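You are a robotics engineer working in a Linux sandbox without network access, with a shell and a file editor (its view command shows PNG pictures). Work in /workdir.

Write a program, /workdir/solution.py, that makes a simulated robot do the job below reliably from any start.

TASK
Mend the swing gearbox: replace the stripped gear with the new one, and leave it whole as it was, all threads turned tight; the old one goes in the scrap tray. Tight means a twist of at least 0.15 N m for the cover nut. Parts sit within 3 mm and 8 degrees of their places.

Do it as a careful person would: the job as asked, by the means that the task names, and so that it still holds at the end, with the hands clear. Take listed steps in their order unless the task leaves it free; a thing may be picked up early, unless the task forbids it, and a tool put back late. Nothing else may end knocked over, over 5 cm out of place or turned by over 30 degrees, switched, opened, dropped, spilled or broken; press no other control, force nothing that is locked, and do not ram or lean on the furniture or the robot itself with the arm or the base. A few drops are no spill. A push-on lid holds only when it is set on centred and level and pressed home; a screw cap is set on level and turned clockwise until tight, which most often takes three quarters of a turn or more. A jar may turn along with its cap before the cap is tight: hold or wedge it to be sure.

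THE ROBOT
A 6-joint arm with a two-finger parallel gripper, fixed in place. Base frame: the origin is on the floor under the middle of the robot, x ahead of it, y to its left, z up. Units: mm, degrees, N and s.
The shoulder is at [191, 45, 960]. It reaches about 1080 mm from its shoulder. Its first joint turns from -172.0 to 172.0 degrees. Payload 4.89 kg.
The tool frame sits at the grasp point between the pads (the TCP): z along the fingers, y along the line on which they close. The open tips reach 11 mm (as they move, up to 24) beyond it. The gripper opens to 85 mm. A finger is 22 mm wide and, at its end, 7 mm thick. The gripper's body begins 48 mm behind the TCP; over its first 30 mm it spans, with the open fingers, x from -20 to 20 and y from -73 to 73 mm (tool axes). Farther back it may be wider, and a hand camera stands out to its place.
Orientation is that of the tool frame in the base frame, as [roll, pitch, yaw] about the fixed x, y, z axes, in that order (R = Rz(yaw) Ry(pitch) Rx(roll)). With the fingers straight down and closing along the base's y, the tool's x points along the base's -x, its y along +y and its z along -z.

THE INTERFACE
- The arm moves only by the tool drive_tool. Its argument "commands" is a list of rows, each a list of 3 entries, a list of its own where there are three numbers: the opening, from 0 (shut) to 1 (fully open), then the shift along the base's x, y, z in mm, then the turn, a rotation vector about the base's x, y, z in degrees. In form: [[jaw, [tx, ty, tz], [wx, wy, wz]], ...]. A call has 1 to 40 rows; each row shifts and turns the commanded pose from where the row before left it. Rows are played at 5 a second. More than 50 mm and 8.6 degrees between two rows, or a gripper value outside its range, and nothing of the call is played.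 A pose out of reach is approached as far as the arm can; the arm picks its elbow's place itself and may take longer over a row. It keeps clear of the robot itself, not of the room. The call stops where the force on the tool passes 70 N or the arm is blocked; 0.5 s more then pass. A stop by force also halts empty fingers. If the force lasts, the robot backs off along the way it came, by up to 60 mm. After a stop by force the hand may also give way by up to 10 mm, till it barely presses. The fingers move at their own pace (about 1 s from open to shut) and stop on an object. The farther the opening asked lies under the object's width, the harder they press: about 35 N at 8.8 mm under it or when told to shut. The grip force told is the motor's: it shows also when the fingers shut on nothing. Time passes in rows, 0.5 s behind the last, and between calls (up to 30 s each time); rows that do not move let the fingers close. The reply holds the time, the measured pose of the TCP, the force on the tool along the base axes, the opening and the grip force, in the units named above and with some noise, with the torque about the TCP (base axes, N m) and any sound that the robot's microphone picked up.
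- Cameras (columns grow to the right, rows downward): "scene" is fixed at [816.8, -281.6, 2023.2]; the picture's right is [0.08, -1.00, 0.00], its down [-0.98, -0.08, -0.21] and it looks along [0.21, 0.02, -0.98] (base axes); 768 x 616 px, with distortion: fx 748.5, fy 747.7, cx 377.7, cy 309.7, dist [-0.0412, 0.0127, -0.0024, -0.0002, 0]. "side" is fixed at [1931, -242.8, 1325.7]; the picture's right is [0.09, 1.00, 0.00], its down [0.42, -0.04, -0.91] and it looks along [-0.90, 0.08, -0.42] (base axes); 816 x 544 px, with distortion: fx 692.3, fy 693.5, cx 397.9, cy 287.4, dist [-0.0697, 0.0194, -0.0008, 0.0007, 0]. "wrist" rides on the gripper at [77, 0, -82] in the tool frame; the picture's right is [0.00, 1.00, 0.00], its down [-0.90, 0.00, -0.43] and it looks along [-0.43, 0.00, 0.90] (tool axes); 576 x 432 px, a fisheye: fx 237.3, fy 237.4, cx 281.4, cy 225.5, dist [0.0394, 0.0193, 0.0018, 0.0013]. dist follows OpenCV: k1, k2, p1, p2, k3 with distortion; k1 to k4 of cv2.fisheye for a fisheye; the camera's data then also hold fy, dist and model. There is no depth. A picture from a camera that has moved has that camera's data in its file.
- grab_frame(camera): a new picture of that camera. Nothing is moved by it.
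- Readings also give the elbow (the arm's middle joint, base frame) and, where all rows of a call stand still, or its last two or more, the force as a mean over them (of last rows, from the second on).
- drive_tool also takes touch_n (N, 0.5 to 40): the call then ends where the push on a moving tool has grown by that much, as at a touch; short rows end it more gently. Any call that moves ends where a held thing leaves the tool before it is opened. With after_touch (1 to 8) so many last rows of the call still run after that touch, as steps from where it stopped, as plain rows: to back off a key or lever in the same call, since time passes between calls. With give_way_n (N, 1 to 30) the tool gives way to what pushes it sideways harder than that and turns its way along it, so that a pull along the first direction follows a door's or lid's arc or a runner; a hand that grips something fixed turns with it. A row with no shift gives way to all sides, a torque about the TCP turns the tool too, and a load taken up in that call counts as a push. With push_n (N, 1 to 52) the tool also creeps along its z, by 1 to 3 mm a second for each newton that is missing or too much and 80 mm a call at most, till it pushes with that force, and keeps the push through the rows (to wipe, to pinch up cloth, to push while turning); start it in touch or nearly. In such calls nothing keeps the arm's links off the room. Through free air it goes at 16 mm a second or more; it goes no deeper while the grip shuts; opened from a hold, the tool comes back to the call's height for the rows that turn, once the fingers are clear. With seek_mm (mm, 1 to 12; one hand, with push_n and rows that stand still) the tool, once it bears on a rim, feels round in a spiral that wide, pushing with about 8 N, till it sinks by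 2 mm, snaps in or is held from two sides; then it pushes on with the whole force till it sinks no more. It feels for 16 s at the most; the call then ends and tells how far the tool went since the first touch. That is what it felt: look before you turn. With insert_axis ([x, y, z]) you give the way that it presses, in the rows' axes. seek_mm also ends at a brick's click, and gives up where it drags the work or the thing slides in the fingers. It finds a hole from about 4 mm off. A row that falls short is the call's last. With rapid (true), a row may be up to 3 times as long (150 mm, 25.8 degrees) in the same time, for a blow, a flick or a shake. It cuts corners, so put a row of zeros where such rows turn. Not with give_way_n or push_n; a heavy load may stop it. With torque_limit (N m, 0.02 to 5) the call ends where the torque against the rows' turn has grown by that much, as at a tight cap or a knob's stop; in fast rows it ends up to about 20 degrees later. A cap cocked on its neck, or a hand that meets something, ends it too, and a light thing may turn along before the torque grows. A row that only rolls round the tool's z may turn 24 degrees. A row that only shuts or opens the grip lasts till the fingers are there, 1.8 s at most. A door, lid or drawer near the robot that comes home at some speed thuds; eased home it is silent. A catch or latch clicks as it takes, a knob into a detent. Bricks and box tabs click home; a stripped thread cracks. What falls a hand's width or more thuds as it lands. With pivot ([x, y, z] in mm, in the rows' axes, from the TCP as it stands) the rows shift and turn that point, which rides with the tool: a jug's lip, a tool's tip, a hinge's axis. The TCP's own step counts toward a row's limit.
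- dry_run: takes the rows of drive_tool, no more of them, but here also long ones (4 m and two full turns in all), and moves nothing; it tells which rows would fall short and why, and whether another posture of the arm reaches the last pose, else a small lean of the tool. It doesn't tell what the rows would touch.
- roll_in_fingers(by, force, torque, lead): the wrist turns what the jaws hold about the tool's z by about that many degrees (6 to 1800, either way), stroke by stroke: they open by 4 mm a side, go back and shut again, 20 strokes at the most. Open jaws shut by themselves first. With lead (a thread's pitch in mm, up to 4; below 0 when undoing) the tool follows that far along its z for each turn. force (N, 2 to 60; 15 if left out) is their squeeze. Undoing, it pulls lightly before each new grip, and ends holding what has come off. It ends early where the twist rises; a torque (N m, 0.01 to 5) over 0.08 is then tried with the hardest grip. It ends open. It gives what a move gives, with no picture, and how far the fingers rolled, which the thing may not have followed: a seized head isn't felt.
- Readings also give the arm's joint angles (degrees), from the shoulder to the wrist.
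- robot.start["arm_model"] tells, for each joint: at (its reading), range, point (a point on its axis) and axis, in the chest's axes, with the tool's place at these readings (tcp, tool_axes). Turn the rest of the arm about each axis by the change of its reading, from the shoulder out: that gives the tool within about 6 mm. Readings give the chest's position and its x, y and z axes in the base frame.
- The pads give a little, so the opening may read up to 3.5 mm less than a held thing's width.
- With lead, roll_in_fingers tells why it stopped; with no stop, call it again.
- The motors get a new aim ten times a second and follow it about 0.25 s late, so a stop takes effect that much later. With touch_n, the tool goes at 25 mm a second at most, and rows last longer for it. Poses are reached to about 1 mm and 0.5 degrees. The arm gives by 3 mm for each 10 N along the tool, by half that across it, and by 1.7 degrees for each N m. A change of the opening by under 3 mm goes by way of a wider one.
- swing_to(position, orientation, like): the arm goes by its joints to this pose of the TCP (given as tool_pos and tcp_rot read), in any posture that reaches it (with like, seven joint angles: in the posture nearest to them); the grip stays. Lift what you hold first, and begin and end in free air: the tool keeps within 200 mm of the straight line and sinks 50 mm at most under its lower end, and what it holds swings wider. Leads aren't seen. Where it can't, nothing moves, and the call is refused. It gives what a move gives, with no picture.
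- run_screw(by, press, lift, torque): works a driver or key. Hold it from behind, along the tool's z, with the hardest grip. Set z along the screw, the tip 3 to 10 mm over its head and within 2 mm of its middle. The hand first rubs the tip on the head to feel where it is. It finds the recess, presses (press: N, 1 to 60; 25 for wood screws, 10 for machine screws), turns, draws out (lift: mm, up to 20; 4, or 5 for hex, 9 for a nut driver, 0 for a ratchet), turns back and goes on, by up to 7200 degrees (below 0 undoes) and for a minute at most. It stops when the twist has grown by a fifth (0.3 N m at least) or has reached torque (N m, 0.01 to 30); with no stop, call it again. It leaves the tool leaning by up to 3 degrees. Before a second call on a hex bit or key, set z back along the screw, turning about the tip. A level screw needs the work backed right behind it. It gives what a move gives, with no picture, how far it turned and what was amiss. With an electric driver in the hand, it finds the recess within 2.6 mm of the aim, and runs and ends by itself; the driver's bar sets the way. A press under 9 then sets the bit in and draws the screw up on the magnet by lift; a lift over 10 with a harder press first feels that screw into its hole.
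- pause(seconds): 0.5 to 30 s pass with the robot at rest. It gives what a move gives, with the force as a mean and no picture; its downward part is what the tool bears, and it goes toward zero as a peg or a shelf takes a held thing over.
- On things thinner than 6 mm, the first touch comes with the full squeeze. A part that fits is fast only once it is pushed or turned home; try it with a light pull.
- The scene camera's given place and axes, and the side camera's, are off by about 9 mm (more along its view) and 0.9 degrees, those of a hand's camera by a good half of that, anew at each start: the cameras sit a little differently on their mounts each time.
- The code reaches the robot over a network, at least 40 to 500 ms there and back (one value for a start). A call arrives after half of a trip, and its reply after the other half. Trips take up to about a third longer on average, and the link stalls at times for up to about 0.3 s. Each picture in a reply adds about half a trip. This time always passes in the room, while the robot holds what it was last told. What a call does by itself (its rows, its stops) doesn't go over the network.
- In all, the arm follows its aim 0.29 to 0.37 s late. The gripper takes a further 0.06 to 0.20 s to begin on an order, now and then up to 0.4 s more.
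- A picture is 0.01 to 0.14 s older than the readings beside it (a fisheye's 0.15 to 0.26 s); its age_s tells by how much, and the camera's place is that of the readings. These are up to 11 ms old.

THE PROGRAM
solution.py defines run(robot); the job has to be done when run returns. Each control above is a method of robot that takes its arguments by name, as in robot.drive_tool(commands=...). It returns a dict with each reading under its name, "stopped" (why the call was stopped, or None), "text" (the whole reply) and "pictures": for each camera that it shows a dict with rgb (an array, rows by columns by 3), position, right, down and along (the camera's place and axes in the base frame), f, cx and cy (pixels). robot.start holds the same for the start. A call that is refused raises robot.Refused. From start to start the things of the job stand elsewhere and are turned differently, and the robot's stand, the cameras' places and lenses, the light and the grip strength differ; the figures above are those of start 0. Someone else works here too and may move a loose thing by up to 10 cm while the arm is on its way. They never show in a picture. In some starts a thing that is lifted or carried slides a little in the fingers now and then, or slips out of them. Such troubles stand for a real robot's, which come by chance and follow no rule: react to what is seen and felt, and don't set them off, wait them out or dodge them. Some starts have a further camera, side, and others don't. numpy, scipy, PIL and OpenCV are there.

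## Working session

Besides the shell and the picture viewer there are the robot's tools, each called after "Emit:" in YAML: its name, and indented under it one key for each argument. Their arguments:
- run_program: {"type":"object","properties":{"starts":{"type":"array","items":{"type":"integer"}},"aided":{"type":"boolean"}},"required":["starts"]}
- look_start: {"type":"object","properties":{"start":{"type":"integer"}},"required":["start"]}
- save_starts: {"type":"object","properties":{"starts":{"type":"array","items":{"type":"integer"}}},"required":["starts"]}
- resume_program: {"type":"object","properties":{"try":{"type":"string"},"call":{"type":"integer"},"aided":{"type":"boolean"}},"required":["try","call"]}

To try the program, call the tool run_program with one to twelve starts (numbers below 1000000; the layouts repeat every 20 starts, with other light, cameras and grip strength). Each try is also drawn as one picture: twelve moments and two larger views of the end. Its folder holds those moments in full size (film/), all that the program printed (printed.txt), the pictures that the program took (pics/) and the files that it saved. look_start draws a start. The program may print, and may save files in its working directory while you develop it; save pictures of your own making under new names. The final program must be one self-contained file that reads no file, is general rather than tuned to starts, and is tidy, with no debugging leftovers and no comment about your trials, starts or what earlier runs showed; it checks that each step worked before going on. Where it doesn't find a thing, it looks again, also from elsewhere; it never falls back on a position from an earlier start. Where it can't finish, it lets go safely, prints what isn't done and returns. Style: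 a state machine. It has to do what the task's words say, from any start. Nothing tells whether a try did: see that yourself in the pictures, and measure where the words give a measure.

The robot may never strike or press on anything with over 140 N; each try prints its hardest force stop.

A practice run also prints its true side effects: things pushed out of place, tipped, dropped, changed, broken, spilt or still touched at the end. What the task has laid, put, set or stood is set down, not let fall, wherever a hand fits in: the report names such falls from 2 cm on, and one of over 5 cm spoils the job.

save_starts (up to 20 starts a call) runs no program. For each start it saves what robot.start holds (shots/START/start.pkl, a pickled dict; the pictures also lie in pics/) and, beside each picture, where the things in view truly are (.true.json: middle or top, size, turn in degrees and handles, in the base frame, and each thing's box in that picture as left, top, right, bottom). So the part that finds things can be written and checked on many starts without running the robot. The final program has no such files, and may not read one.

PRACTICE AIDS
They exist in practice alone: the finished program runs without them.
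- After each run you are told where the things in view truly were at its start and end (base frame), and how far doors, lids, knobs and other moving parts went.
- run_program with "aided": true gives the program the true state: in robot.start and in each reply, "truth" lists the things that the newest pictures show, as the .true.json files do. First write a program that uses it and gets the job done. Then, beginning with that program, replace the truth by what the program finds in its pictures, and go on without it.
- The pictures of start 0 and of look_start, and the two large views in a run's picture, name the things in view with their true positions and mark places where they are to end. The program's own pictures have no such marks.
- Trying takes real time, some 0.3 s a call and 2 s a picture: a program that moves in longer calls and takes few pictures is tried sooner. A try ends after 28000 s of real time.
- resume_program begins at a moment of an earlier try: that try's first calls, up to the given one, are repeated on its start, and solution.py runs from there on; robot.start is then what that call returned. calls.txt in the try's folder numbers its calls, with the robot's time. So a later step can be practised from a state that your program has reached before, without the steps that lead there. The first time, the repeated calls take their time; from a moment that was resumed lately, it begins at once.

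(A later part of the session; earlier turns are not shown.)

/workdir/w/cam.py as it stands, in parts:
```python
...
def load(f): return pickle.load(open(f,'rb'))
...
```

View /workdir/w/m.png

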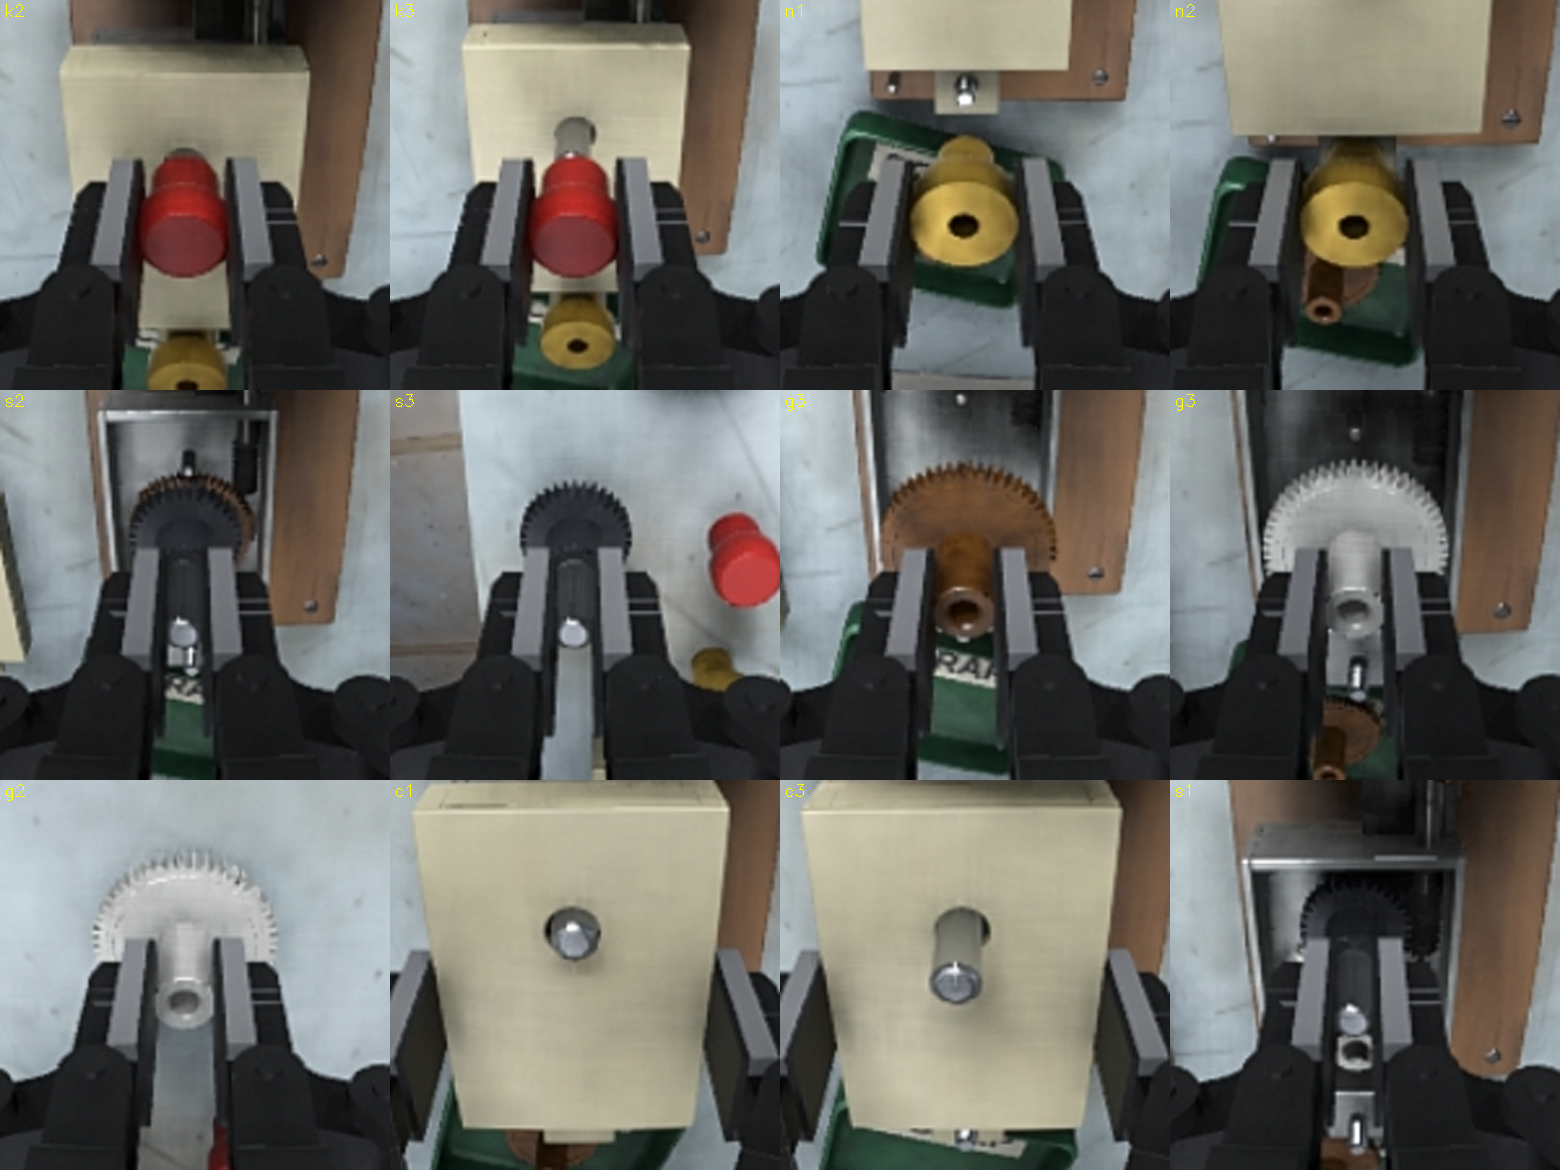

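```bash
cd /workdir; cat > w/probe.py <<'E'
import numpy as np, cv2, pickle
from scipy.spatial.transform import Rotation as Rot
np.set_printoptions(suppress=True,precision=1,linewidth=200)
UP=np.array([0,0,1.])
def turn(axis,deg): return Rot.from_euler(axis,deg,degrees=True).as_matrix()
def down(h,lean=0,roll=0): return turn('z',h)@np.diag([1.,-1,-1])@turn('y',lean)@turn('x',roll)
def wrap(a): return (a+180)%360-180
def heading(R): return np.degrees(np.arctan2(R[1,1],R[0,1]))+90
def posture(p,R):
    w=p-242*R[:,2]-[60,0,960]; r=np.hypot(*w[:2])
    j1=np.arctan2(w[1],w[0])-np.arcsin(134/r); er=np.array([np.cos(j1),np.sin(j1),0]); et=np.cross(UP,er)
    a=np.cross(R[:,2],et); a/=np.linalg.norm(a)
    return np.degrees(j1), wrap(np.degrees(j1)+180-heading(R)), 817-np.linalg.norm(w-134*et-100*a)
class Arm:
    def __init__(s,robot):
        s.r=robot; s.truth={}; s.take(robot.start); s.jaw=1; s.n=0; s.f=open('log.txt','w'); s.K=np.zeros(3); s.A=np.eye(3); s.yaw=0
    def take(s,rep):
        if 'tool_pos' in rep:
            s.last=rep; s.p=np.array(rep['tool_pos'],float); s.R=turn('xyz',rep['tcp_rot'])
        tr=rep.get('truth',[])
        if isinstance(tr,dict): tr=tr.get('things',[])
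        if 'pictures' in rep and rep['pictures']: s.seen=[t['name'] for t in tr]
        for t in tr: s.truth[t['name']]=t
        return rep
    def drive(s,rows,tag='',**k):
        rep=s.take(s.r.drive_tool(commands=rows,**k)); s.log(tag); return rep
    def move(s,p,R=None,jaw=None,step=35,hold=0,tag='',**k):
        R=s.R if R is None else R
        if jaw is not None: s.jaw=min(1,jaw/85)
        a,b=posture(s.p,s.R),posture(p,R); sw=(b[0]-a[0])-(b[1]-a[1])
        rest=Rot.from_matrix(turn('z',-sw)@R@s.R.T).as_rotvec(degrees=True)
        n=int(max(1,np.ceil(np.linalg.norm(p-s.p)/step),np.ceil((abs(sw)+np.linalg.norm(rest))/8.3)))
        Rs=[turn('z',sw*i/n)@Rot.from_rotvec(rest*i/n,degrees=True).as_matrix() for i in range(n+1)]
        rows=[[s.jaw,((p-s.p)/n).tolist(),Rot.from_matrix(Rs[i+1]@Rs[i].T).as_rotvec(degrees=True).tolist()] for i in range(n)]+[[s.jaw,[0,0,0],[0,0,0]]]*hold
        for i in range(0,len(rows),40):
            rep=s.drive(rows[i:i+40],tag,**k)
            if rep['stopped']: break
        return rep
    def grip(s,mm):
        s.jaw=min(1,mm/85); return s.drive([[s.jaw,[0,0,0],[0,0,0]]],'grip')
    def snap(s,name):
        rep=s.take(s.r.grab_frame(camera='wrist')); s.n+=1
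        pickle.dump(dict(pic=rep['pictures']['wrist'],p=s.p,R=s.R,truth=dict(s.truth),seen=s.seen,opening=s.last['opening']),open(f'snap_{s.n:03d}_{name}.pkl','wb'))
        print('SNAP',s.n,name,file=s.f)
        for n in NAMES.values():
            t=s.truth.get(n)
            if t and n in s.seen: print('      ',n,s.G(t['centre']),'yaw',t['yaw']-s.yaw,'tilt',t['tilt'],t['foot_top_z'],file=s.f)
        s.f.flush()
    def log(s,tag):
        rep=s.last
        extra=[l for l in rep['text'].split('\n') if l.split(':')[0] not in ('time','tool_pos','tcp_rot','force','wrist_torque','opening','grasp_force','joint angles','elbow','chest position','chest axes',"joints allow a turn about the tool's z of")]
        print(tag,'t',rep.get('time'),'p',s.G(s.p),'h',round(wrap(heading(s.R)-s.yaw),1),'F',rep.get('force'),'op',rep.get('opening'),rep.get('grasp_force'),'j',rep['joint angles'][0],rep['joint angles'][-1],np.array(posture(s.p,s.R)),[e[:200] for e in extra],file=s.f); s.f.flush()
    def W(s,u,v,z): return s.K+s.A@np.array([u,v,z],float)
    def G(s,p): return s.A.T@(np.array(p)-s.K)
NAMES=dict(knob='swing knob',nut='cover nut',cover='gearbox cover',spindle='clutch spindle',old='stripped gear',new='new gear',tray='scrap tray')
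# seat u, seat z, TCP over foot, width, opening, height
P=dict(knob=(0,844,28,20,42,23),nut=(69.5,824,38,24,44,26),cover=(20,820,26.5,58,80,17),spindle=(0,804,56,9,30,51),old=(27.6,804,40,14,30,29),new=(27.6,804,40,14,30,29))
class Lost(Exception): pass
def run(robot):
    a=Arm(robot)
    try: job(a,robot)
    except Lost as e:
        print('LOST',e,a.last['time']); a.snap('lost'); a.move(np.r_[a.p[:2],930],hold=8); a.snap('lost')
        a.move(a.W(20,-30,960),down(a.yaw+180),jaw=85,hold=2); a.snap('lost')
        t=a.truth[NAMES[str(e).split()[0]]]; print(a.G(t['centre']),t['tilt'],t['foot_top_z'])
def job(a,robot):
    t=a.truth['swing knob']; c=a.truth['gearbox cover']; a.yaw=c['yaw']; a.A=turn('z',a.yaw)
    a.K=np.mean([np.r_[t['centre'][:2],0],np.r_[c['centre'][:2],0]-a.A[:,0]*26.7,np.r_[a.truth['cover nut']['centre'][:2],0]-a.A[:,0]*69.5],0)
    H=down(a.yaw+180)
    a.move(a.W(20,-30,a.p[2]-40),H)
    for h,rx,ry,p in [(180,0,0,(20,-30,1000)),(180,20,0,(30,0,915)),(135,0,-20,(20,0,925)),(90,0,0,(20,-30,960)),(180,-20,0,(30,0,915)),(225,0,20,(20,0,915)),(270,0,0,(20,10,915)),(180,0,0,(30,0,900))]:
        a.move(a.W(*p),down(a.yaw+h,ry,rx),hold=2); a.snap('cal')
    def at(k):
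        t=a.truth[NAMES[k]]; p=np.r_[t['centre'][:2],t['foot_top_z'][0]]
        if k=='cover': p=p-turn('z',t['yaw'])[:,0]*6.7
        return p
    spots={}
    def spot(k):
        best=None
        for u in range(-135,150,5):
            for v in list(range(-130,-89,5))+([115,120,125] if u<-30 and k!='cover' else []):
                p=a.W(u,v,760)
                if k=='cover' and (u<-10 or v>-108): continue
                if posture(p+UP*140,H)[2]<5: continue
                pts=[p] if k!='cover' else [p+a.A[:,0]*x for x in (-25,0,35)]
                d=1e9
                for n,r in [('new',25),('tray',62)]:
                    d=min([d]+[np.linalg.norm((q-at(n))[:2])-r for q in pts])
                for n in ('insulating tape',): d=min([d]+[np.linalg.norm((q-a.truth[n]['centre'])[:2])-40 for q in pts])
                for n,s in spots.items():
                    for x in ((-25,0,35) if n=='cover' else (0,)): d=min([d]+[np.linalg.norm((q-s-a.A[:,0]*x)[:2])-(36 if n=='cover' else 14) for q in pts])
                sc=min(d,55 if k=='cover' else 38)*10-np.hypot(u,abs(v)-105)*.2
                if best is None or sc>best[0]: best=(sc,p)
        if best is None: best=(0,a.W(150,60,760))
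        return best[1]
    for k in ('cover','spindle','nut','knob'): spots[k]=spot(k)
    def tool(p,h=None):
        for lean in range(0,40,4):
            if lean==0 and posture(p+UP*100,H if h is None else down(h))[2]>3: return H if h is None else down(h)
            R=down(np.degrees(np.arctan2(p[1],p[0]-60))+180,-lean)
            if lean and posture(p+UP*100,R)[2]>3: return R
    def check(k,tag):
        if a.last['opening']<P[k][3]-5: raise Lost(k+' '+tag)
    def inhand(k,tag):
        a.snap(k+'_'+tag); t=a.truth[NAMES[k]]
        e=a.R.T@(at(k)-a.p)-[0,0,P[k][2]]
        if np.abs(e).max()>2 or t['tilt']>1: print(k,tag,'in hand',e,'tilt',t['tilt'],a.last['time'])
        check(k,tag)
    def fetch(k,seated):
        for i in range(4):
            p=at(k)+UP*P[k][2]; R=H if seated else tool(p,a.truth[NAMES[k]]['yaw']+180 if k=='cover' else None)
            a.move(np.r_[p[:2],905],R,jaw=P[k][4],hold=2,tag='over'); a.snap(k+'_over')
            q=at(k)+UP*P[k][2]
            if np.linalg.norm(p-q)>2: print(k,'moved (over)',a.G(p),a.G(q),a.last['time']); continue
            if not seated:
                a.move(p+UP*30,R,hold=2,tag='near'); a.snap(k+'_near'); q=at(k)+UP*P[k][2]
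                if np.linalg.norm(p-q)>2: print(k,'moved (near)',a.G(p),a.G(q),a.last['time']); a.move(np.r_[p[:2],905]); continue
            a.move(p+UP*12,R,step=15); a.move(p,R,step=4,touch_n=8,tag='down'); a.grip(0); a.snap(k+'_grip'); check(k,'grip'); break
        if seated and k=='nut':
            for i in range(6):
                a.take(robot.roll_in_fingers(by=-1800,force=30,lead=-1)); a.log('roll')
                if a.last['stopped']: break
            a.jaw=0; a.grip(0); a.snap('nut_off')
        if seated: a.move(a.p+UP*12,step=2,tag='pull')
        a.move(np.r_[a.p[:2],905],step=15,hold=2,tag='lift'); inhand(k,'lifted')
    def aim(k,foot):
        off=a.R.T@(at(k)-a.p); Rp=a.R
        return off
    def park(k):
        foot=spots[k] if k!='old' else at('tray')+UP*4
        R=tool(foot+UP*P[k][2])
        if k=='old':
            a.move(np.r_[foot[:2],905],R,step=25,hold=2,tag='carry'); inhand(k,'carried')
            f2=at('tray')+UP*4
            if np.linalg.norm(f2-foot)>2: print('tray moved',a.G(foot),a.G(f2),a.last['time'])
            foot=f2; R=tool(foot+UP*P[k][2])
        p=foot-R@[0,0,P[k][2]]
        a.move(np.r_[p[:2],905],R,step=25,tag='carry'); a.move(p+UP*18,R,step=15,hold=2,tag='lower'); inhand(k,'lowered')
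        a.move(p-UP*6,R,step=2,touch_n=3,tag='set'); a.grip(P[k][4]); a.move(a.p+UP*35,step=12,hold=2); a.snap(k+'_parked')
        t=a.truth[NAMES[k]]
        if t['tilt']>2: raise Lost(k+' parked')
        a.move(np.r_[a.p[:2],905])
    def fit(k):
        foot=a.W(P[k][0],0,P[k][1]); t=a.truth[NAMES[k]]
        R=turn('z',wrap(a.yaw+180-heading(a.R)))@a.R
        if k=='cover': R=turn('z',wrap(a.yaw-t['yaw']))@a.R
        if R[2,2]>-.999: off=a.R.T@(at(k)-a.p)
        else: off=np.array([0,0,P[k][2]]); R=H if k!='cover' else R
        p=foot-R@off
        a.move(np.r_[p[:2],905],R,step=25,hold=2,tag='carry'); inhand(k,'carried')
        e=a.R.T@(at(k)-a.p)
        if np.linalg.norm(e-off)>2: p=foot-R@e
        up=dict(new=24,spindle=22,cover=27,nut=14,knob=17)[k]
        a.move(p+UP*up,R,step=10,hold=2,tag='lower'); inhand(k,'above')
        a.move(p-UP*2,R,step=1.5,touch_n=3,tag='insert')
        if a.p[2]>p[2]+(2.5 if k!='nut' else 7):
            for i in range(2):
                a.drive([[0,[0,0,0],[0,0,0]]]*3,'seek',push_n=10,seek_mm=4,insert_axis=[0,0,-1])
                if a.p[2]<p[2]+(2.5 if k!='nut' else 7): break
        a.snap(k+'_in')
        if k=='nut':
            a.drive([[0,[0,0,0],[0,0,-20]]]*6,'start',push_n=5,torque_limit=.15)
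            for i in range(5):
                a.take(robot.roll_in_fingers(by=1800,force=25,lead=1,torque=.25)); a.log('roll')
                if a.last['stopped']: break
        if k=='knob':
            for i in range(10):
                a.drive([[0,[0,0,-1],[0,0,0]]]+[[0,[0,0,0],[0,0,0]]]*2,'push')
                if a.last['force'][2]>25: break
            a.snap('knob_pushed')
            for i in range(10):
                a.drive([[0,[0,0,.7],[0,0,0]]]+[[0,[0,0,0],[0,0,0]]]*3,'ease')
                if a.last['mean force'][2]<-1.5: break
            a.move(a.p-UP*8,step=1,touch_n=15,tag='press')
        a.grip(P[k][4]); a.move(np.r_[a.p[:2],905],step=15); a.move(a.W(P[k][0]+20,0,905),H,hold=2); a.snap(k+'_fitted')
        e=at(k)-foot
        if np.linalg.norm(e)>2: raise Lost(f'{k} not seated {e}')
    for k in ('knob','nut','cover','spindle','old'): fetch(k,True); park(k)
    a.move(a.W(30,0,905),H,hold=2); a.snap('empty')
    for k in ('new','spindle','cover','nut','knob'): fetch(k,False); fit(k)
    a.move(a.W(20,-30,1000),H,jaw=85,hold=2); a.snap('end'); print('done',a.last['time'])
E
cp w/probe.py solution.py; python3 - <<'E'
import sys; sys.path.insert(0,'/workdir/w')
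from probe import *
for i in (0,2,13):
    s=pickle.load(open(f'/workdir/shots/{i}/start.pkl','rb')); print(posture(np.array(s['tool_pos']),turn('xyz',s['tcp_rot'])),s['joint angles'])
print(down(180,-20)[:,2], heading(down(170,-20)), posture(np.array([950,0,800.]),down(180)),posture(np.array([950,0,800.]),down(180,-20)))
E
```

```text
(np.float64(-71.07139099746604), np.float64(-71.07139099746604), np.float64(286.44108313387676)) [-71.1, -2.8, 0.0, 99.1, 96.3, 90.0, -71.1]
(np.float64(52.73715239362619), np.float64(52.73715239362619), np.float64(327.0031495341691)) [52.7, -9.0, 0.0, 106.4, 97.4, 90.0, 52.7]
(np.float64(-61.31577326961741), np.float64(-61.31577326961741), np.float64(208.5422360701018)) [-61.3, 9.7, 0.0, 83.8, 93.6, 90.0, -61.3]
[ 0.3 -0.  -0.9] 170.0 (np.float64(-8.65948495398099), np.float64(-8.659484953980979), np.float64(32.846256583764216)) (np.float64(-9.555305018597988), np.float64(-9.555305018597977), np.float64(114.28474227154697))
```

Emit:
run_program:
  starts: [0,1,2,3]
  aided: true

```text
start 0: the program ran to its end; ended at 758 s after 249 calls; force stops 0; side effects: none; picture: runs/013_start0/film.png
truly, at the start (base frame, mm): new gear middle [804.0, -396.0, 774.0], turned -167.0 degrees; gearbox cover middle [828.0, -212.0, 828.0], turned 45.0 degrees; cover nut middle [858.0, -182.0, 837.0], turned 45.0 degrees; swing knob middle [809.0, -231.0, 855.0], turned 45.0 degrees; scrap top [932.0, -127.0, 764.0], turned 118.0 degrees
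truly, at the end (base frame, mm): new gear middle [829.0, -211.0, 818.0], turned -161.0 degrees; gearbox cover middle [827.0, -211.0, 828.0], turned 45.0 degrees; cover nut middle [858.0, -182.0, 837.0], turned -21.0 degrees; swing knob middle [809.0, -231.0, 855.0], turned 45.0 degrees; stripped gear middle [934.0, -126.0, 778.0], turned 45.0 degrees; scrap top [932.0, -127.0, 764.0], turned 118.0 degrees; wire brush middle [810.0, -60.0, 780.0], turned -138.0 degrees; scrap tray middle [932.0, -127.0, 771.0], turned 118.0 degrees; paint brush middle [792.0, 14.0, 768.0], turned -127.0 degrees; insulating tape middle [601.0, -134.0, 769.0], turned -135.0 degrees; woven basket middle [620.0, 52.0, 809.0], turned -135.0 degrees
truly, parts that move: tare key slides from 0 (shut) to 2 (open) mm: -0 at the start, -0 to -0 on the way, -0 at the end
new moved (near) [-120.2 -113.1  800. ] [ -94.7 -125.9  800. ] 359.1
done 757.4

start 1: the program ran to its end; ended at 686 s after 240 calls; force stops 0; side effects: none; picture: runs/013_start1/film.png
truly, at the start (base frame, mm): new gear middle [831.0, -193.0, 774.0], turned 103.0 degrees; gearbox cover middle [757.0, -141.0, 828.0], turned 45.0 degrees; cover nut middle [787.0, -111.0, 837.0], turned 45.0 degrees; swing knob middle [738.0, -160.0, 855.0], turned 45.0 degrees; scrap top [882.0, -51.0, 764.0], turned 48.0 degrees; insulating tape middle [530.0, -64.0, 769.0], turned -135.0 degrees; wire brush middle [739.0, 11.0, 780.0], turned -138.0 degrees
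truly, at the end (base frame, mm): new gear middle [758.0, -140.0, 818.0], turned 108.0 degrees; gearbox cover middle [757.0, -141.0, 828.0], turned 45.0 degrees; cover nut middle [787.0, -111.0, 837.0], turned -3.0 degrees; swing knob middle [738.0, -160.0, 855.0], turned 45.0 degrees; stripped gear middle [881.0, -50.0, 778.0], turned 45.0 degrees; scrap top [882.0, -51.0, 764.0], turned 48.0 degrees; wire brush middle [739.0, 11.0, 780.0], turned -138.0 degrees; scrap tray middle [882.0, -51.0, 771.0], turned 48.0 degrees; paint brush middle [721.0, 85.0, 768.0], turned -127.0 degrees; insulating tape middle [530.0, -64.0, 769.0], turned -135.0 degrees; woven basket middle [549.0, 122.0, 809.0], turned -135.0 degrees
truly, parts that move: tare key slides from 0 (shut) to 2 (open) mm: -0 at the start, -0 to -0 on the way, -0 at the end
nut lifted in hand [-0.1 -0.1  2.2] tilt 1 255.1
nut lowered in hand [-0.5  0.2  2.5] tilt 1 261.2
done 685.9

start 2: the program ran to its end; ended at 669 s after 249 calls; force stops 0; side effects: none; picture: runs/013_start2/film.png
truly, at the start (base frame, mm): new gear middle [688.0, 372.0, 774.0], turned 66.0 degrees; gearbox cover middle [585.0, 386.0, 828.0], turned 90.0 degrees; cover nut middle [585.0, 428.0, 837.0], turned 90.0 degrees; swing knob middle [585.0, 358.0, 855.0], turned 90.0 degrees; scrap top [570.0, 519.0, 764.0], turned -99.0 degrees; woven basket middle [252.0, 425.0, 809.0], turned -90.0 degrees; cream fan top cover middle [82.0, 288.0, 817.0], turned -20.0 degrees; cream fan stator middle [82.0, 288.0, 837.0], turned -20.0 degrees; cream fan bottom cover middle [82.0, 288.0, 778.0], turned -20.0 degrees; steel mesh middle [230.0, 600.0, 762.0], turned -90.0 degrees; steel bush middle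 [26.0, 490.0, 770.0], turned -90.0 degrees; winding wire spool middle [86.0, 609.0, 787.0], turned -90.0 degrees; insulating tape middle [370.0, 280.0, 769.0], turned -90.0 degrees; paint brush middle [400.0, 520.0, 768.0], turned -82.0 degrees; wire brush middle [465.0, 480.0, 780.0], turned -93.0 degrees; bunch of burnt copper wire middle [184.0, 759.0, 879.0], turned -90.0 degrees
truly, at the end (base frame, mm): new gear middle [585.0, 386.0, 818.0], turned 63.0 degrees; gearbox cover middle [585.0, 386.0, 828.0], turned 90.0 degrees; cover nut middle [585.0, 428.0, 837.0], turned 58.0 degrees; swing knob middle [585.0, 359.0, 855.0], turned 90.0 degrees; stripped gear middle [571.0, 519.0, 778.0], turned 89.0 degrees; scrap top [570.0, 519.0, 764.0], turned -99.0 degrees; wire brush middle [465.0, 480.0, 780.0], turned -93.0 degrees; scrap tray middle [570.0, 519.0, 771.0], turned -99.0 degrees; paint brush middle [400.0, 520.0, 768.0], turned -82.0 degrees; insulating tape middle [370.0, 280.0, 769.0], turned -90.0 degrees; woven basket middle [252.0, 425.0, 809.0], turned -90.0 degrees
truly, parts that move: tare key slides from 0 (shut) to 2 (open) mm: -0 at the start, -0 to -0 on the way, -0 at the end
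spindle lifted in hand [ 2.1 -0.2  1.5] tilt 0 297.7
new moved (near) [  13.4 -103.   800. ] [   0.4 -131.   800. ] 337.1
new carried in hand [1.1 0.4 2.3] tilt 0 350.2
done 669.4

start 3: the program ran to its end; ended at 663 s after 241 calls; force stops 0; side effects: none; picture: runs/013_start3/film.png
truly, at the start (base frame, mm): new gear middle [346.0, -638.0, 774.0], turned 161.0 degrees; gearbox cover middle [386.0, -535.0, 828.0], turned 0.0 degrees; cover nut middle [428.0, -535.0, 837.0], turned 0.0 degrees; swing knob middle [359.0, -535.0, 855.0], turned 0.0 degrees; scrap top [537.0, -560.0, 764.0], turned 3.0 degrees; insulating tape middle [280.0, -320.0, 769.0], turned 180.0 degrees; wire brush middle [480.0, -415.0, 780.0], turned 177.0 degrees
truly, at the end (base frame, mm): new gear middle [387.0, -535.0, 818.0], turned 160.0 degrees; gearbox cover middle [385.0, -535.0, 828.0], turned 0.0 degrees; cover nut middle [428.0, -535.0, 837.0], turned -85.0 degrees; swing knob middle [358.0, -535.0, 855.0], turned 0.0 degrees; stripped gear middle [536.0, -560.0, 778.0], turned 1.0 degrees; scrap top [537.0, -560.0, 764.0], turned 3.0 degrees; wire brush middle [480.0, -415.0, 780.0], turned 177.0 degrees; scrap tray middle [537.0, -560.0, 771.0], turned 3.0 degrees; paint brush middle [520.0, -350.0, 768.0], turned -172.0 degrees; insulating tape middle [280.0, -320.0, 769.0], turned 180.0 degrees; woven basket middle [425.0, -202.0, 809.0], turned 180.0 degrees
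truly, parts that move: tare key slides from 0 (shut) to 2 (open) mm: -0 at the start, -0 to -0 on the way, -0 at the end; top drawer slides from 0 (shut) to 340 (open) mm: 12 at the start, 12 to 12 on the way, 12 at the end
nut lifted in hand [-0.   0.4  2.8] tilt 0 244.3
nut lowered in hand [-0.7  0.5  3. ] tilt 1 249.5
done 663.2
```

```bash
cd /workdir; grep -v '^      ' runs/013_start2/log.txt | cut -c1-330 | sed -e 's/ j [-0-9. ]*\[[^]]*\]//' | tail -115
```

```text
 t 360.3 p [ 29.2   2.1 903.7] h 179.9 F [-0.3, 0.1, -0.1] op 30.0 0.0 []
 t 361.5 p [ 46.9  -0.5 906.1] h 179.9 F [-0.2, 0.7, -0.6] op 30.0 0.0 ['mean force: [0.02, 0.63, 0.06]']
SNAP 46 new_fitted
over t 363.7 p [-35.9 113.7 905.1] h 179.9 F [0.5, -0.4, 0.4] op 30.0 0.0 ['mean force: [-0.55, -0.56, -0.06]']
SNAP 47 spindle_over
near t 365.3 p [-37.3 115.3 846.4] h -179.6 F [0.6, -0.3, -0.4] op 30.0 0.0 ['mean force: [0.2, -0.05, -0.53]']
SNAP 48 spindle_near
 t 366.5 p [-36.2 116.2 828. ] h 179.9 F [0.1, 0.5, 1.0] op 30.0 0.0 []
down t 367.9 p [-36.4 116.3 815.6] h 179.9 F [0.3, 1.3, -0.4] op 30.0 0.0 []
grip t 369.4 p [-36.4 116.5 815.6] h 179.9 F [-0.1, -0.4, -0.1] op 8.9 42.5 ['mean force: [0.04, 0.16, 0.16]']
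SNAP 49 spindle_grip
lift t 371.8 p [-36.4 116.2 902.9] h 179.9 F [0.2, -0.1, -0.8] op 8.9 42.8 ['mean force: [0.1, -0.27, 0.13]']
SNAP 50 spindle_lifted
carry t 374.0 p [  3.1   0.1 905.9] h 179.9 F [-0.2, -0.8, -0.2] op 8.9 42.6 ['mean force: [0.46, 0.45, -0.17]']
SNAP 51 spindle_carried
lower t 375.8 p [ -2.5   0.5 883.5] h 179.9 F [0.2, -0.1, -0.4] op 8.9 42.5 ['mean force: [0.09, 0.05, -0.01]']
SNAP 52 spindle_above
insert t 378.5 p [ -2.3   0.7 872.7] h -179.6 F [-0.2, 0.0, 0.3] op 8.9 42.9 ["stopped in row 10: the force on the tool changed by as much as was asked; the commanded pose now lies on the row's line, as far along as the tool got"]
seek t 382.9 p [ -0.3  -0.2 859.9] h -179.6 F [0.1, 0.0, 0.9] op 8.9 43.0 ['mean force: [-0.68, 0.61, 6.3]', 'the tool went since the first touch: [0.8, 1.8, -12.9]', 'stopped in row 3: it sank and bears again, or is held from two sides; the commanded pose is now the measured one']
SNAP 53 spindle_in
grip t 384.2 p [ -0.2  -0.2 859.9] h -179.6 F [-0.4, 0.3, 0.2] op 30.3 0.0 ['mean force: [0.19, -0.2, 0.05]']
 t 385.7 p [ -0.3   0.1 904.7] h -179.6 F [0.8, -0.6, -1.1] op 30.3 0.0 []
 t 387.0 p [ 19.7  -0.3 905.8] h 179.9 F [0.6, 0.1, 0.0] op 30.3 0.0 ['mean force: [-0.06, 0.07, -0.05]']
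SNAP 54 spindle_fitted
over t 389.1 p [ 116.2 -130.   904.2] h 179.9 F [-0.8, -0.9, -0.3] op 80.2 0.1 ['mean force: [0.5, 0.69, 0.21]']
SNAP 55 cover_over
near t 390.9 p [ 115.  -131.1  816.2] h -179.6 F [-0.2, 0.1, -0.2] op 80.2 0.2 ['mean force: [0.17, 0.07, 0.19]']
SNAP 56 cover_near
 t 392.1 p [ 115.8 -129.   799.1] h 179.9 F [1.3, 0.6, 0.3] op 80.2 0.2 []
down t 393.6 p [ 116.3 -130.2  786.2] h 179.9 F [0.6, -0.1, -0.3] op 80.2 0.1 []
grip t 395.8 p [ 116.6 -130.   786.5] h 179.9 F [0.0, -0.5, -0.1] op 58.1 42.0 ['mean force: [0.06, 0.09, 0.09]']
SNAP 57 cover_grip
lift t 398.6 p [ 116.4 -129.7  904.4] h 179.9 F [0.9, 0.8, 0.2] op 58.1 41.8 ['mean force: [-0.34, 0.17, 0.11]']
SNAP 58 cover_lifted
carry t 401.2 p [ 17.9   1.3 904.8] h 179.9 F [0.3, 0.2, -1.0] op 58.1 41.8 ['mean force: [0.0, -0.53, -0.47]']
SNAP 59 cover_carried
lower t 403.2 p [ 22.2  -0.1 873.9] h 179.9 F [-0.2, -0.2, -0.1] op 58.1 41.5 ['mean force: [0.21, 0.02, -0.21]']
SNAP 60 cover_above
insert t 406.3 p [ 21.5  -2.  860. ] h 179.9 F [-0.6, -0.4, 0.8] op 58.1 41.7 ["stopped in row 12: the force on the tool changed by as much as was asked; the commanded pose now lies on the row's line, as far along as the tool got"]
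seek t 424.7 p [ 21.2  -0.5 846.7] h 179.9 F [-4.8, -5.6, 9.6] op 58.1 41.6 ['mean force: [-0.14, 0.31, 6.87]', 'the tool went since the first touch: [0.0, 0.1, -0.1]']
SNAP 61 cover_in
grip t 426.9 p [ 21.2  -0.5 846.7] h 179.9 F [0.0, -0.1, 0.2] op 80.1 0.1 ['mean force: [0.09, 0.13, 0.17]']
 t 428.4 p [ 23.4  -1.7 901.4] h -179.6 F [-0.9, -1.0, 0.8] op 80.1 0.0 []
 t 429.7 p [ 40.5  -0.5 905.3] h 179.9 F [0.0, 0.1, 0.8] op 80.1 0.0 ['mean force: [0.46, 0.14, -0.07]']
SNAP 62 cover_fitted
over t 431.6 p [ -50.9 -107.1  903.4] h 179.9 F [-0.6, 0.6, -0.8] op 44.1 0.0 ['mean force: [0.61, 0.09, 0.03]']
SNAP 63 nut_over
near t 433.4 p [ -48.2 -103.6  828.9] h 179.9 F [-0.2, -0.4, 0.0] op 44.1 0.0 ['mean force: [0.29, 0.24, -0.6]']
SNAP 64 nut_near
 t 434.6 p [ -48.6 -101.9  810.3] h -179.6 F [-0.1, 0.7, -0.1] op 44.1 0.0 []
down t 436.1 p [ -47.3 -102.5  797.4] h 179.9 F [-0.6, -1.3, 0.4] op 44.1 0.1 []
grip t 437.5 p [ -47.2 -102.5  797.4] h 179.9 F [-0.4, 0.3, -0.3] op 23.6 43.0 ['mean force: [-0.04, 0.3, 0.28]']
SNAP 65 nut_grip
lift t 440.3 p [ -48.4 -101.6  904.5] h 179.9 F [-0.3, -0.4, -1.3] op 23.6 42.4 ['mean force: [0.05, -0.1, -0.1]']
SNAP 66 nut_lifted
carry t 442.9 p [ 69.9  -0.2 905.3] h 179.9 F [0.4, -0.4, 0.1] op 23.6 42.4 ['mean force: [-0.24, 0.34, -0.14]']
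SNAP 67 nut_carried
lower t 444.7 p [ 70.7  -0.9 876.5] h 179.9 F [-0.2, 0.3, -0.9] op 23.6 42.9 ['mean force: [0.07, 0.04, -0.21]']
SNAP 68 nut_above
insert t 446.6 p [ 69.9  -0.4 869.8] h 179.9 F [-0.6, -0.4, 0.2] op 23.6 43.1 ["stopped in row 6: the force on the tool changed by as much as was asked; the commanded pose now lies on the row's line, as far along as the tool got"]
seek t 451.9 p [ 70.2   0.1 866.4] h -179.6 F [1.5, 0.4, 0.2] op 23.6 42.9 ['mean force: [-1.13, 1.03, 6.56]', 'the tool went since the first touch: [-0.2, -0.1, -0.4]', 'stopped in row 3: it sank and bears again, or is held from two sides; the commanded pose is now the measured one']
SNAP 69 nut_in
start t 453.9 p [ 69.1  -0.8 866.4] h 60.5 F [1.5, -3.8, 4.7] op 23.6 43.0 []
roll t 518.0 p [ 69.3  -0.3 864.5] h -29.6 F [-0.2, 0.2, -0.2] op 35.0 0.0 ['mean force: [-0.04, -0.12, -0.17]', 'fingers rolled: 990.0', 'strokes: 7']
roll t 581.4 p [ 70.   -0.8 863.4] h -29.6 F [0.4, -0.7, -0.2] op 35.2 0.1 ['mean force: [0.18, -0.07, -0.55]', 'fingers rolled: 900.0', 'strokes: 6']
roll t 606.6 p [ 69.   -0.3 863.3] h 44.2 F [-0.1, -0.2, 0.0] op 35.2 0.1 ['mean force: [-0.2, 0.02, -0.16]', 'fingers rolled: 130.0', 'strokes: 3', 'stopped: the twist at the wrist rose to the torque asked for']
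grip t 607.9 p [ 69.   -0.3 863.3] h 44.2 F [0.7, -0.1, -0.8] op 44.2 0.0 ['mean force: [-0.33, 0.08, 0.06]']
 t 609.2 p [ 69.6   1.2 905. ] h 44.2 F [0.5, 0.5, -0.4] op 44.2 0.0 []
 t 613.6 p [ 89.4  -2.2 904.3] h -179.9 F [0.0, -1.8, 0.0] op 44.2 0.0 ['mean force: [0.13, -0.22, 0.0]']
SNAP 70 nut_fitted
over t 616.2 p [-90.7 116.2 905.5] h -179.9 F [1.0, -0.5, -0.5] op 41.9 0.1 ['mean force: [-0.35, -0.67, -0.07]']
SNAP 71 knob_over
near t 618.0 p [-88.4 116.3 818.3] h 179.6 F [0.2, 0.0, -0.2] op 41.9 0.1 ['mean force: [0.3, -0.17, -0.07]']
SNAP 72 knob_near
 t 619.2 p [-89.3 114.2 799.8] h -179.9 F [0.2, 0.5, 0.7] op 41.9 0.0 []
down t 620.6 p [-89.5 117.4 787.8] h -179.9 F [1.2, -1.0, 0.5] op 41.9 0.1 []
grip t 622.2 p [-89.5 117.4 788. ] h -179.9 F [-0.2, -0.1, 0.2] op 19.6 42.4 ['mean force: [-0.32, -0.03, 0.36]']
SNAP 73 knob_grip
lift t 625.0 p [-90.6 116.9 904.4] h -179.9 F [-0.3, -0.2, -0.3] op 19.6 42.6 ['mean force: [-0.09, -0.07, 0.16]']
SNAP 74 knob_lifted
carry t 627.4 p [ -0.1   2.4 906.2] h -179.9 F [0.4, 0.5, -0.6] op 19.6 42.5 ['mean force: [0.34, 0.15, -0.1]']
SNAP 75 knob_carried
lower t 629.0 p [ -0.8  -1.8 888.5] h -179.9 F [-0.2, -0.5, 0.4] op 19.6 42.6 ['mean force: [0.03, 0.08, -0.31]']
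SNAP 76 knob_above
insert t 631.2 p [  1.3  -1.8 881.8] h -179.9 F [0.0, -0.4, 0.7] op 19.6 42.4 ["stopped in row 8: the force on the tool changed by as much as was asked; the commanded pose now lies on the row's line, as far along as the tool got"]
seek t 633.8 p [  0.6  -0.7 872.2] h -179.9 F [0.8, -0.5, 1.9] op 19.6 42.9 ['mean force: [-1.01, -0.6, 5.64]', 'the tool went since the first touch: [-0.7, -0.6, -8.8]', 'heard: snap', 'stopped in row 3: it sank and bears again, or is held from two sides; the commanded pose is now the measured o
SNAP 77 knob_in
push t 635.2 p [  0.5  -0.6 872.2] h -179.9 F [-0.8, 0.2, 3.1] op 19.6 43.1 ['mean force: [-0.68, -0.48, 2.66]']
push t 636.4 p [  0.5  -0.7 872.2] h -179.9 F [-0.6, 0.1, 5.2] op 19.6 42.3 ['mean force: [-0.76, -0.57, 4.62]']
push t 637.7 p [  0.5  -0.7 872.2] h -179.9 F [-1.5, -0.4, 6.7] op 19.6 42.9 ['mean force: [-1.06, -0.89, 6.74]']
push t 639.0 p [  0.5  -0.8 872.2] h -179.9 F [-1.6, -0.4, 11.4] op 19.6 42.8 ['mean force: [-2.03, -0.85, 11.09]']
push t 640.2 p [  0.5  -0.8 872.2] h -179.9 F [-1.9, -1.7, 11.2] op 19.6 42.8 ['mean force: [-1.68, -1.04, 11.36]']
push t 641.5 p [  0.5  -0.4 872.2] h -179.9 F [-1.3, -1.2, 13.1] op 19.6 42.7 ['mean force: [-0.71, -0.65, 13.32]']
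push t 642.7 p [  0.5  -0.7 872.2] h -179.9 F [-1.7, -1.1, 15.9] op 19.6 43.1 ['mean force: [-2.37, -1.55, 15.37]']
push t 644.0 p [  0.5  -0.5 872.1] h -179.9 F [0.3, -1.2, 17.5] op 19.6 42.8 ['mean force: [-1.06, -1.3, 17.21]']
push t 645.3 p [  0.5  -0.4 872.1] h -179.9 F [-1.1, -1.4, 19.4] op 19.6 42.6 ['mean force: [-0.97, -1.35, 19.72]']
push t 646.5 p [  0.5  -0.4 872.1] h -179.9 F [-0.1, 0.0, 19.4] op 19.6 42.3 ['mean force: [-1.41, -1.41, 21.73]']
SNAP 78 knob_pushed
ease t 648.1 p [  0.6  -0.8 872.1] h -179.9 F [-2.6, -1.6, 22.7] op 19.6 42.3 ['mean force: [-3.37, -1.96, 22.15]']
ease t 649.6 p [  0.7  -1.  872.1] h -179.9 F [-4.1, -1.6, 20.1] op 19.6 42.9 ['mean force: [-3.91, -1.77, 19.99]']
ease t 651.0 p [  0.7  -1.  872.1] h -179.9 F [-2.8, -2.3, 18.6] op 19.6 43.0 ['mean force: [-3.55, -1.97, 18.04]']
ease t 652.5 p [  0.7  -0.6 872.1] h -179.9 F [-0.5, -2.2, 15.3] op 19.6 42.3 ['mean force: [-1.72, -1.13, 17.27]']
ease t 653.9 p [  0.7  -1.  872.1] h -179.9 F [-4.0, -1.9, 17.7] op 19.6 43.1 ['mean force: [-2.56, -1.41, 15.61]']
ease t 655.4 p [  0.7  -0.9 872.1] h -179.9 F [-1.5, -1.5, 12.9] op 19.6 42.3 ['mean force: [-2.38, -1.23, 15.68]']
ease t 656.9 p [  0.7  -0.9 872.1] h -179.9 F [-3.0, -1.4, 18.7] op 19.6 42.7 ['mean force: [-2.62, -1.34, 15.8]']
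ease t 658.3 p [  0.8  -1.  872.1] h -179.9 F [-2.6, -1.8, 13.4] op 19.6 42.9 ['mean force: [-2.38, -1.21, 13.65]']
ease t 659.8 p [  0.7  -0.6 872.1] h -179.9 F [0.3, -0.3, 11.0] op 19.6 43.1 ['mean force: [-0.79, -0.85, 11.0]']
ease t 661.2 p [  0.8  -0.9 872.1] h -179.9 F [-1.7, -0.6, 9.3] op 19.6 42.7 ['mean force: [-1.06, -0.75, 8.92]']
press t 663.8 p [  0.8  -1.  872.2] h -179.9 F [0.0, 0.2, 0.9] op 19.6 43.3 ["stopped in row 8: the force on the tool changed by as much as was asked; the commanded pose now lies on the row's line, as far along as the tool got"]
grip t 665.0 p [  0.8  -1.  870.9] h -179.9 F [0.2, -0.5, -0.4] op 41.9 0.0 ['mean force: [-0.11, 0.09, 0.36]']
 t 666.3 p [  0.9  -1.7 903.8] h -179.9 F [-0.1, -0.3, -0.1] op 41.9 0.0 []
 t 667.6 p [ 21.6   1.3 905.5] h -179.9 F [-0.1, -0.9, 0.1] op 41.9 0.1 ['mean force: [-0.05, 0.35, 0.09]']
SNAP 79 knob_fitted
 t 669.4 p [  17.2  -32.7 1002.2] h -179.9 F [-0.8, 0.9, -0.7] op 84.8 0.1 ['mean force: [-0.32, -0.28, 0.47]']
SNAP 80 end
```

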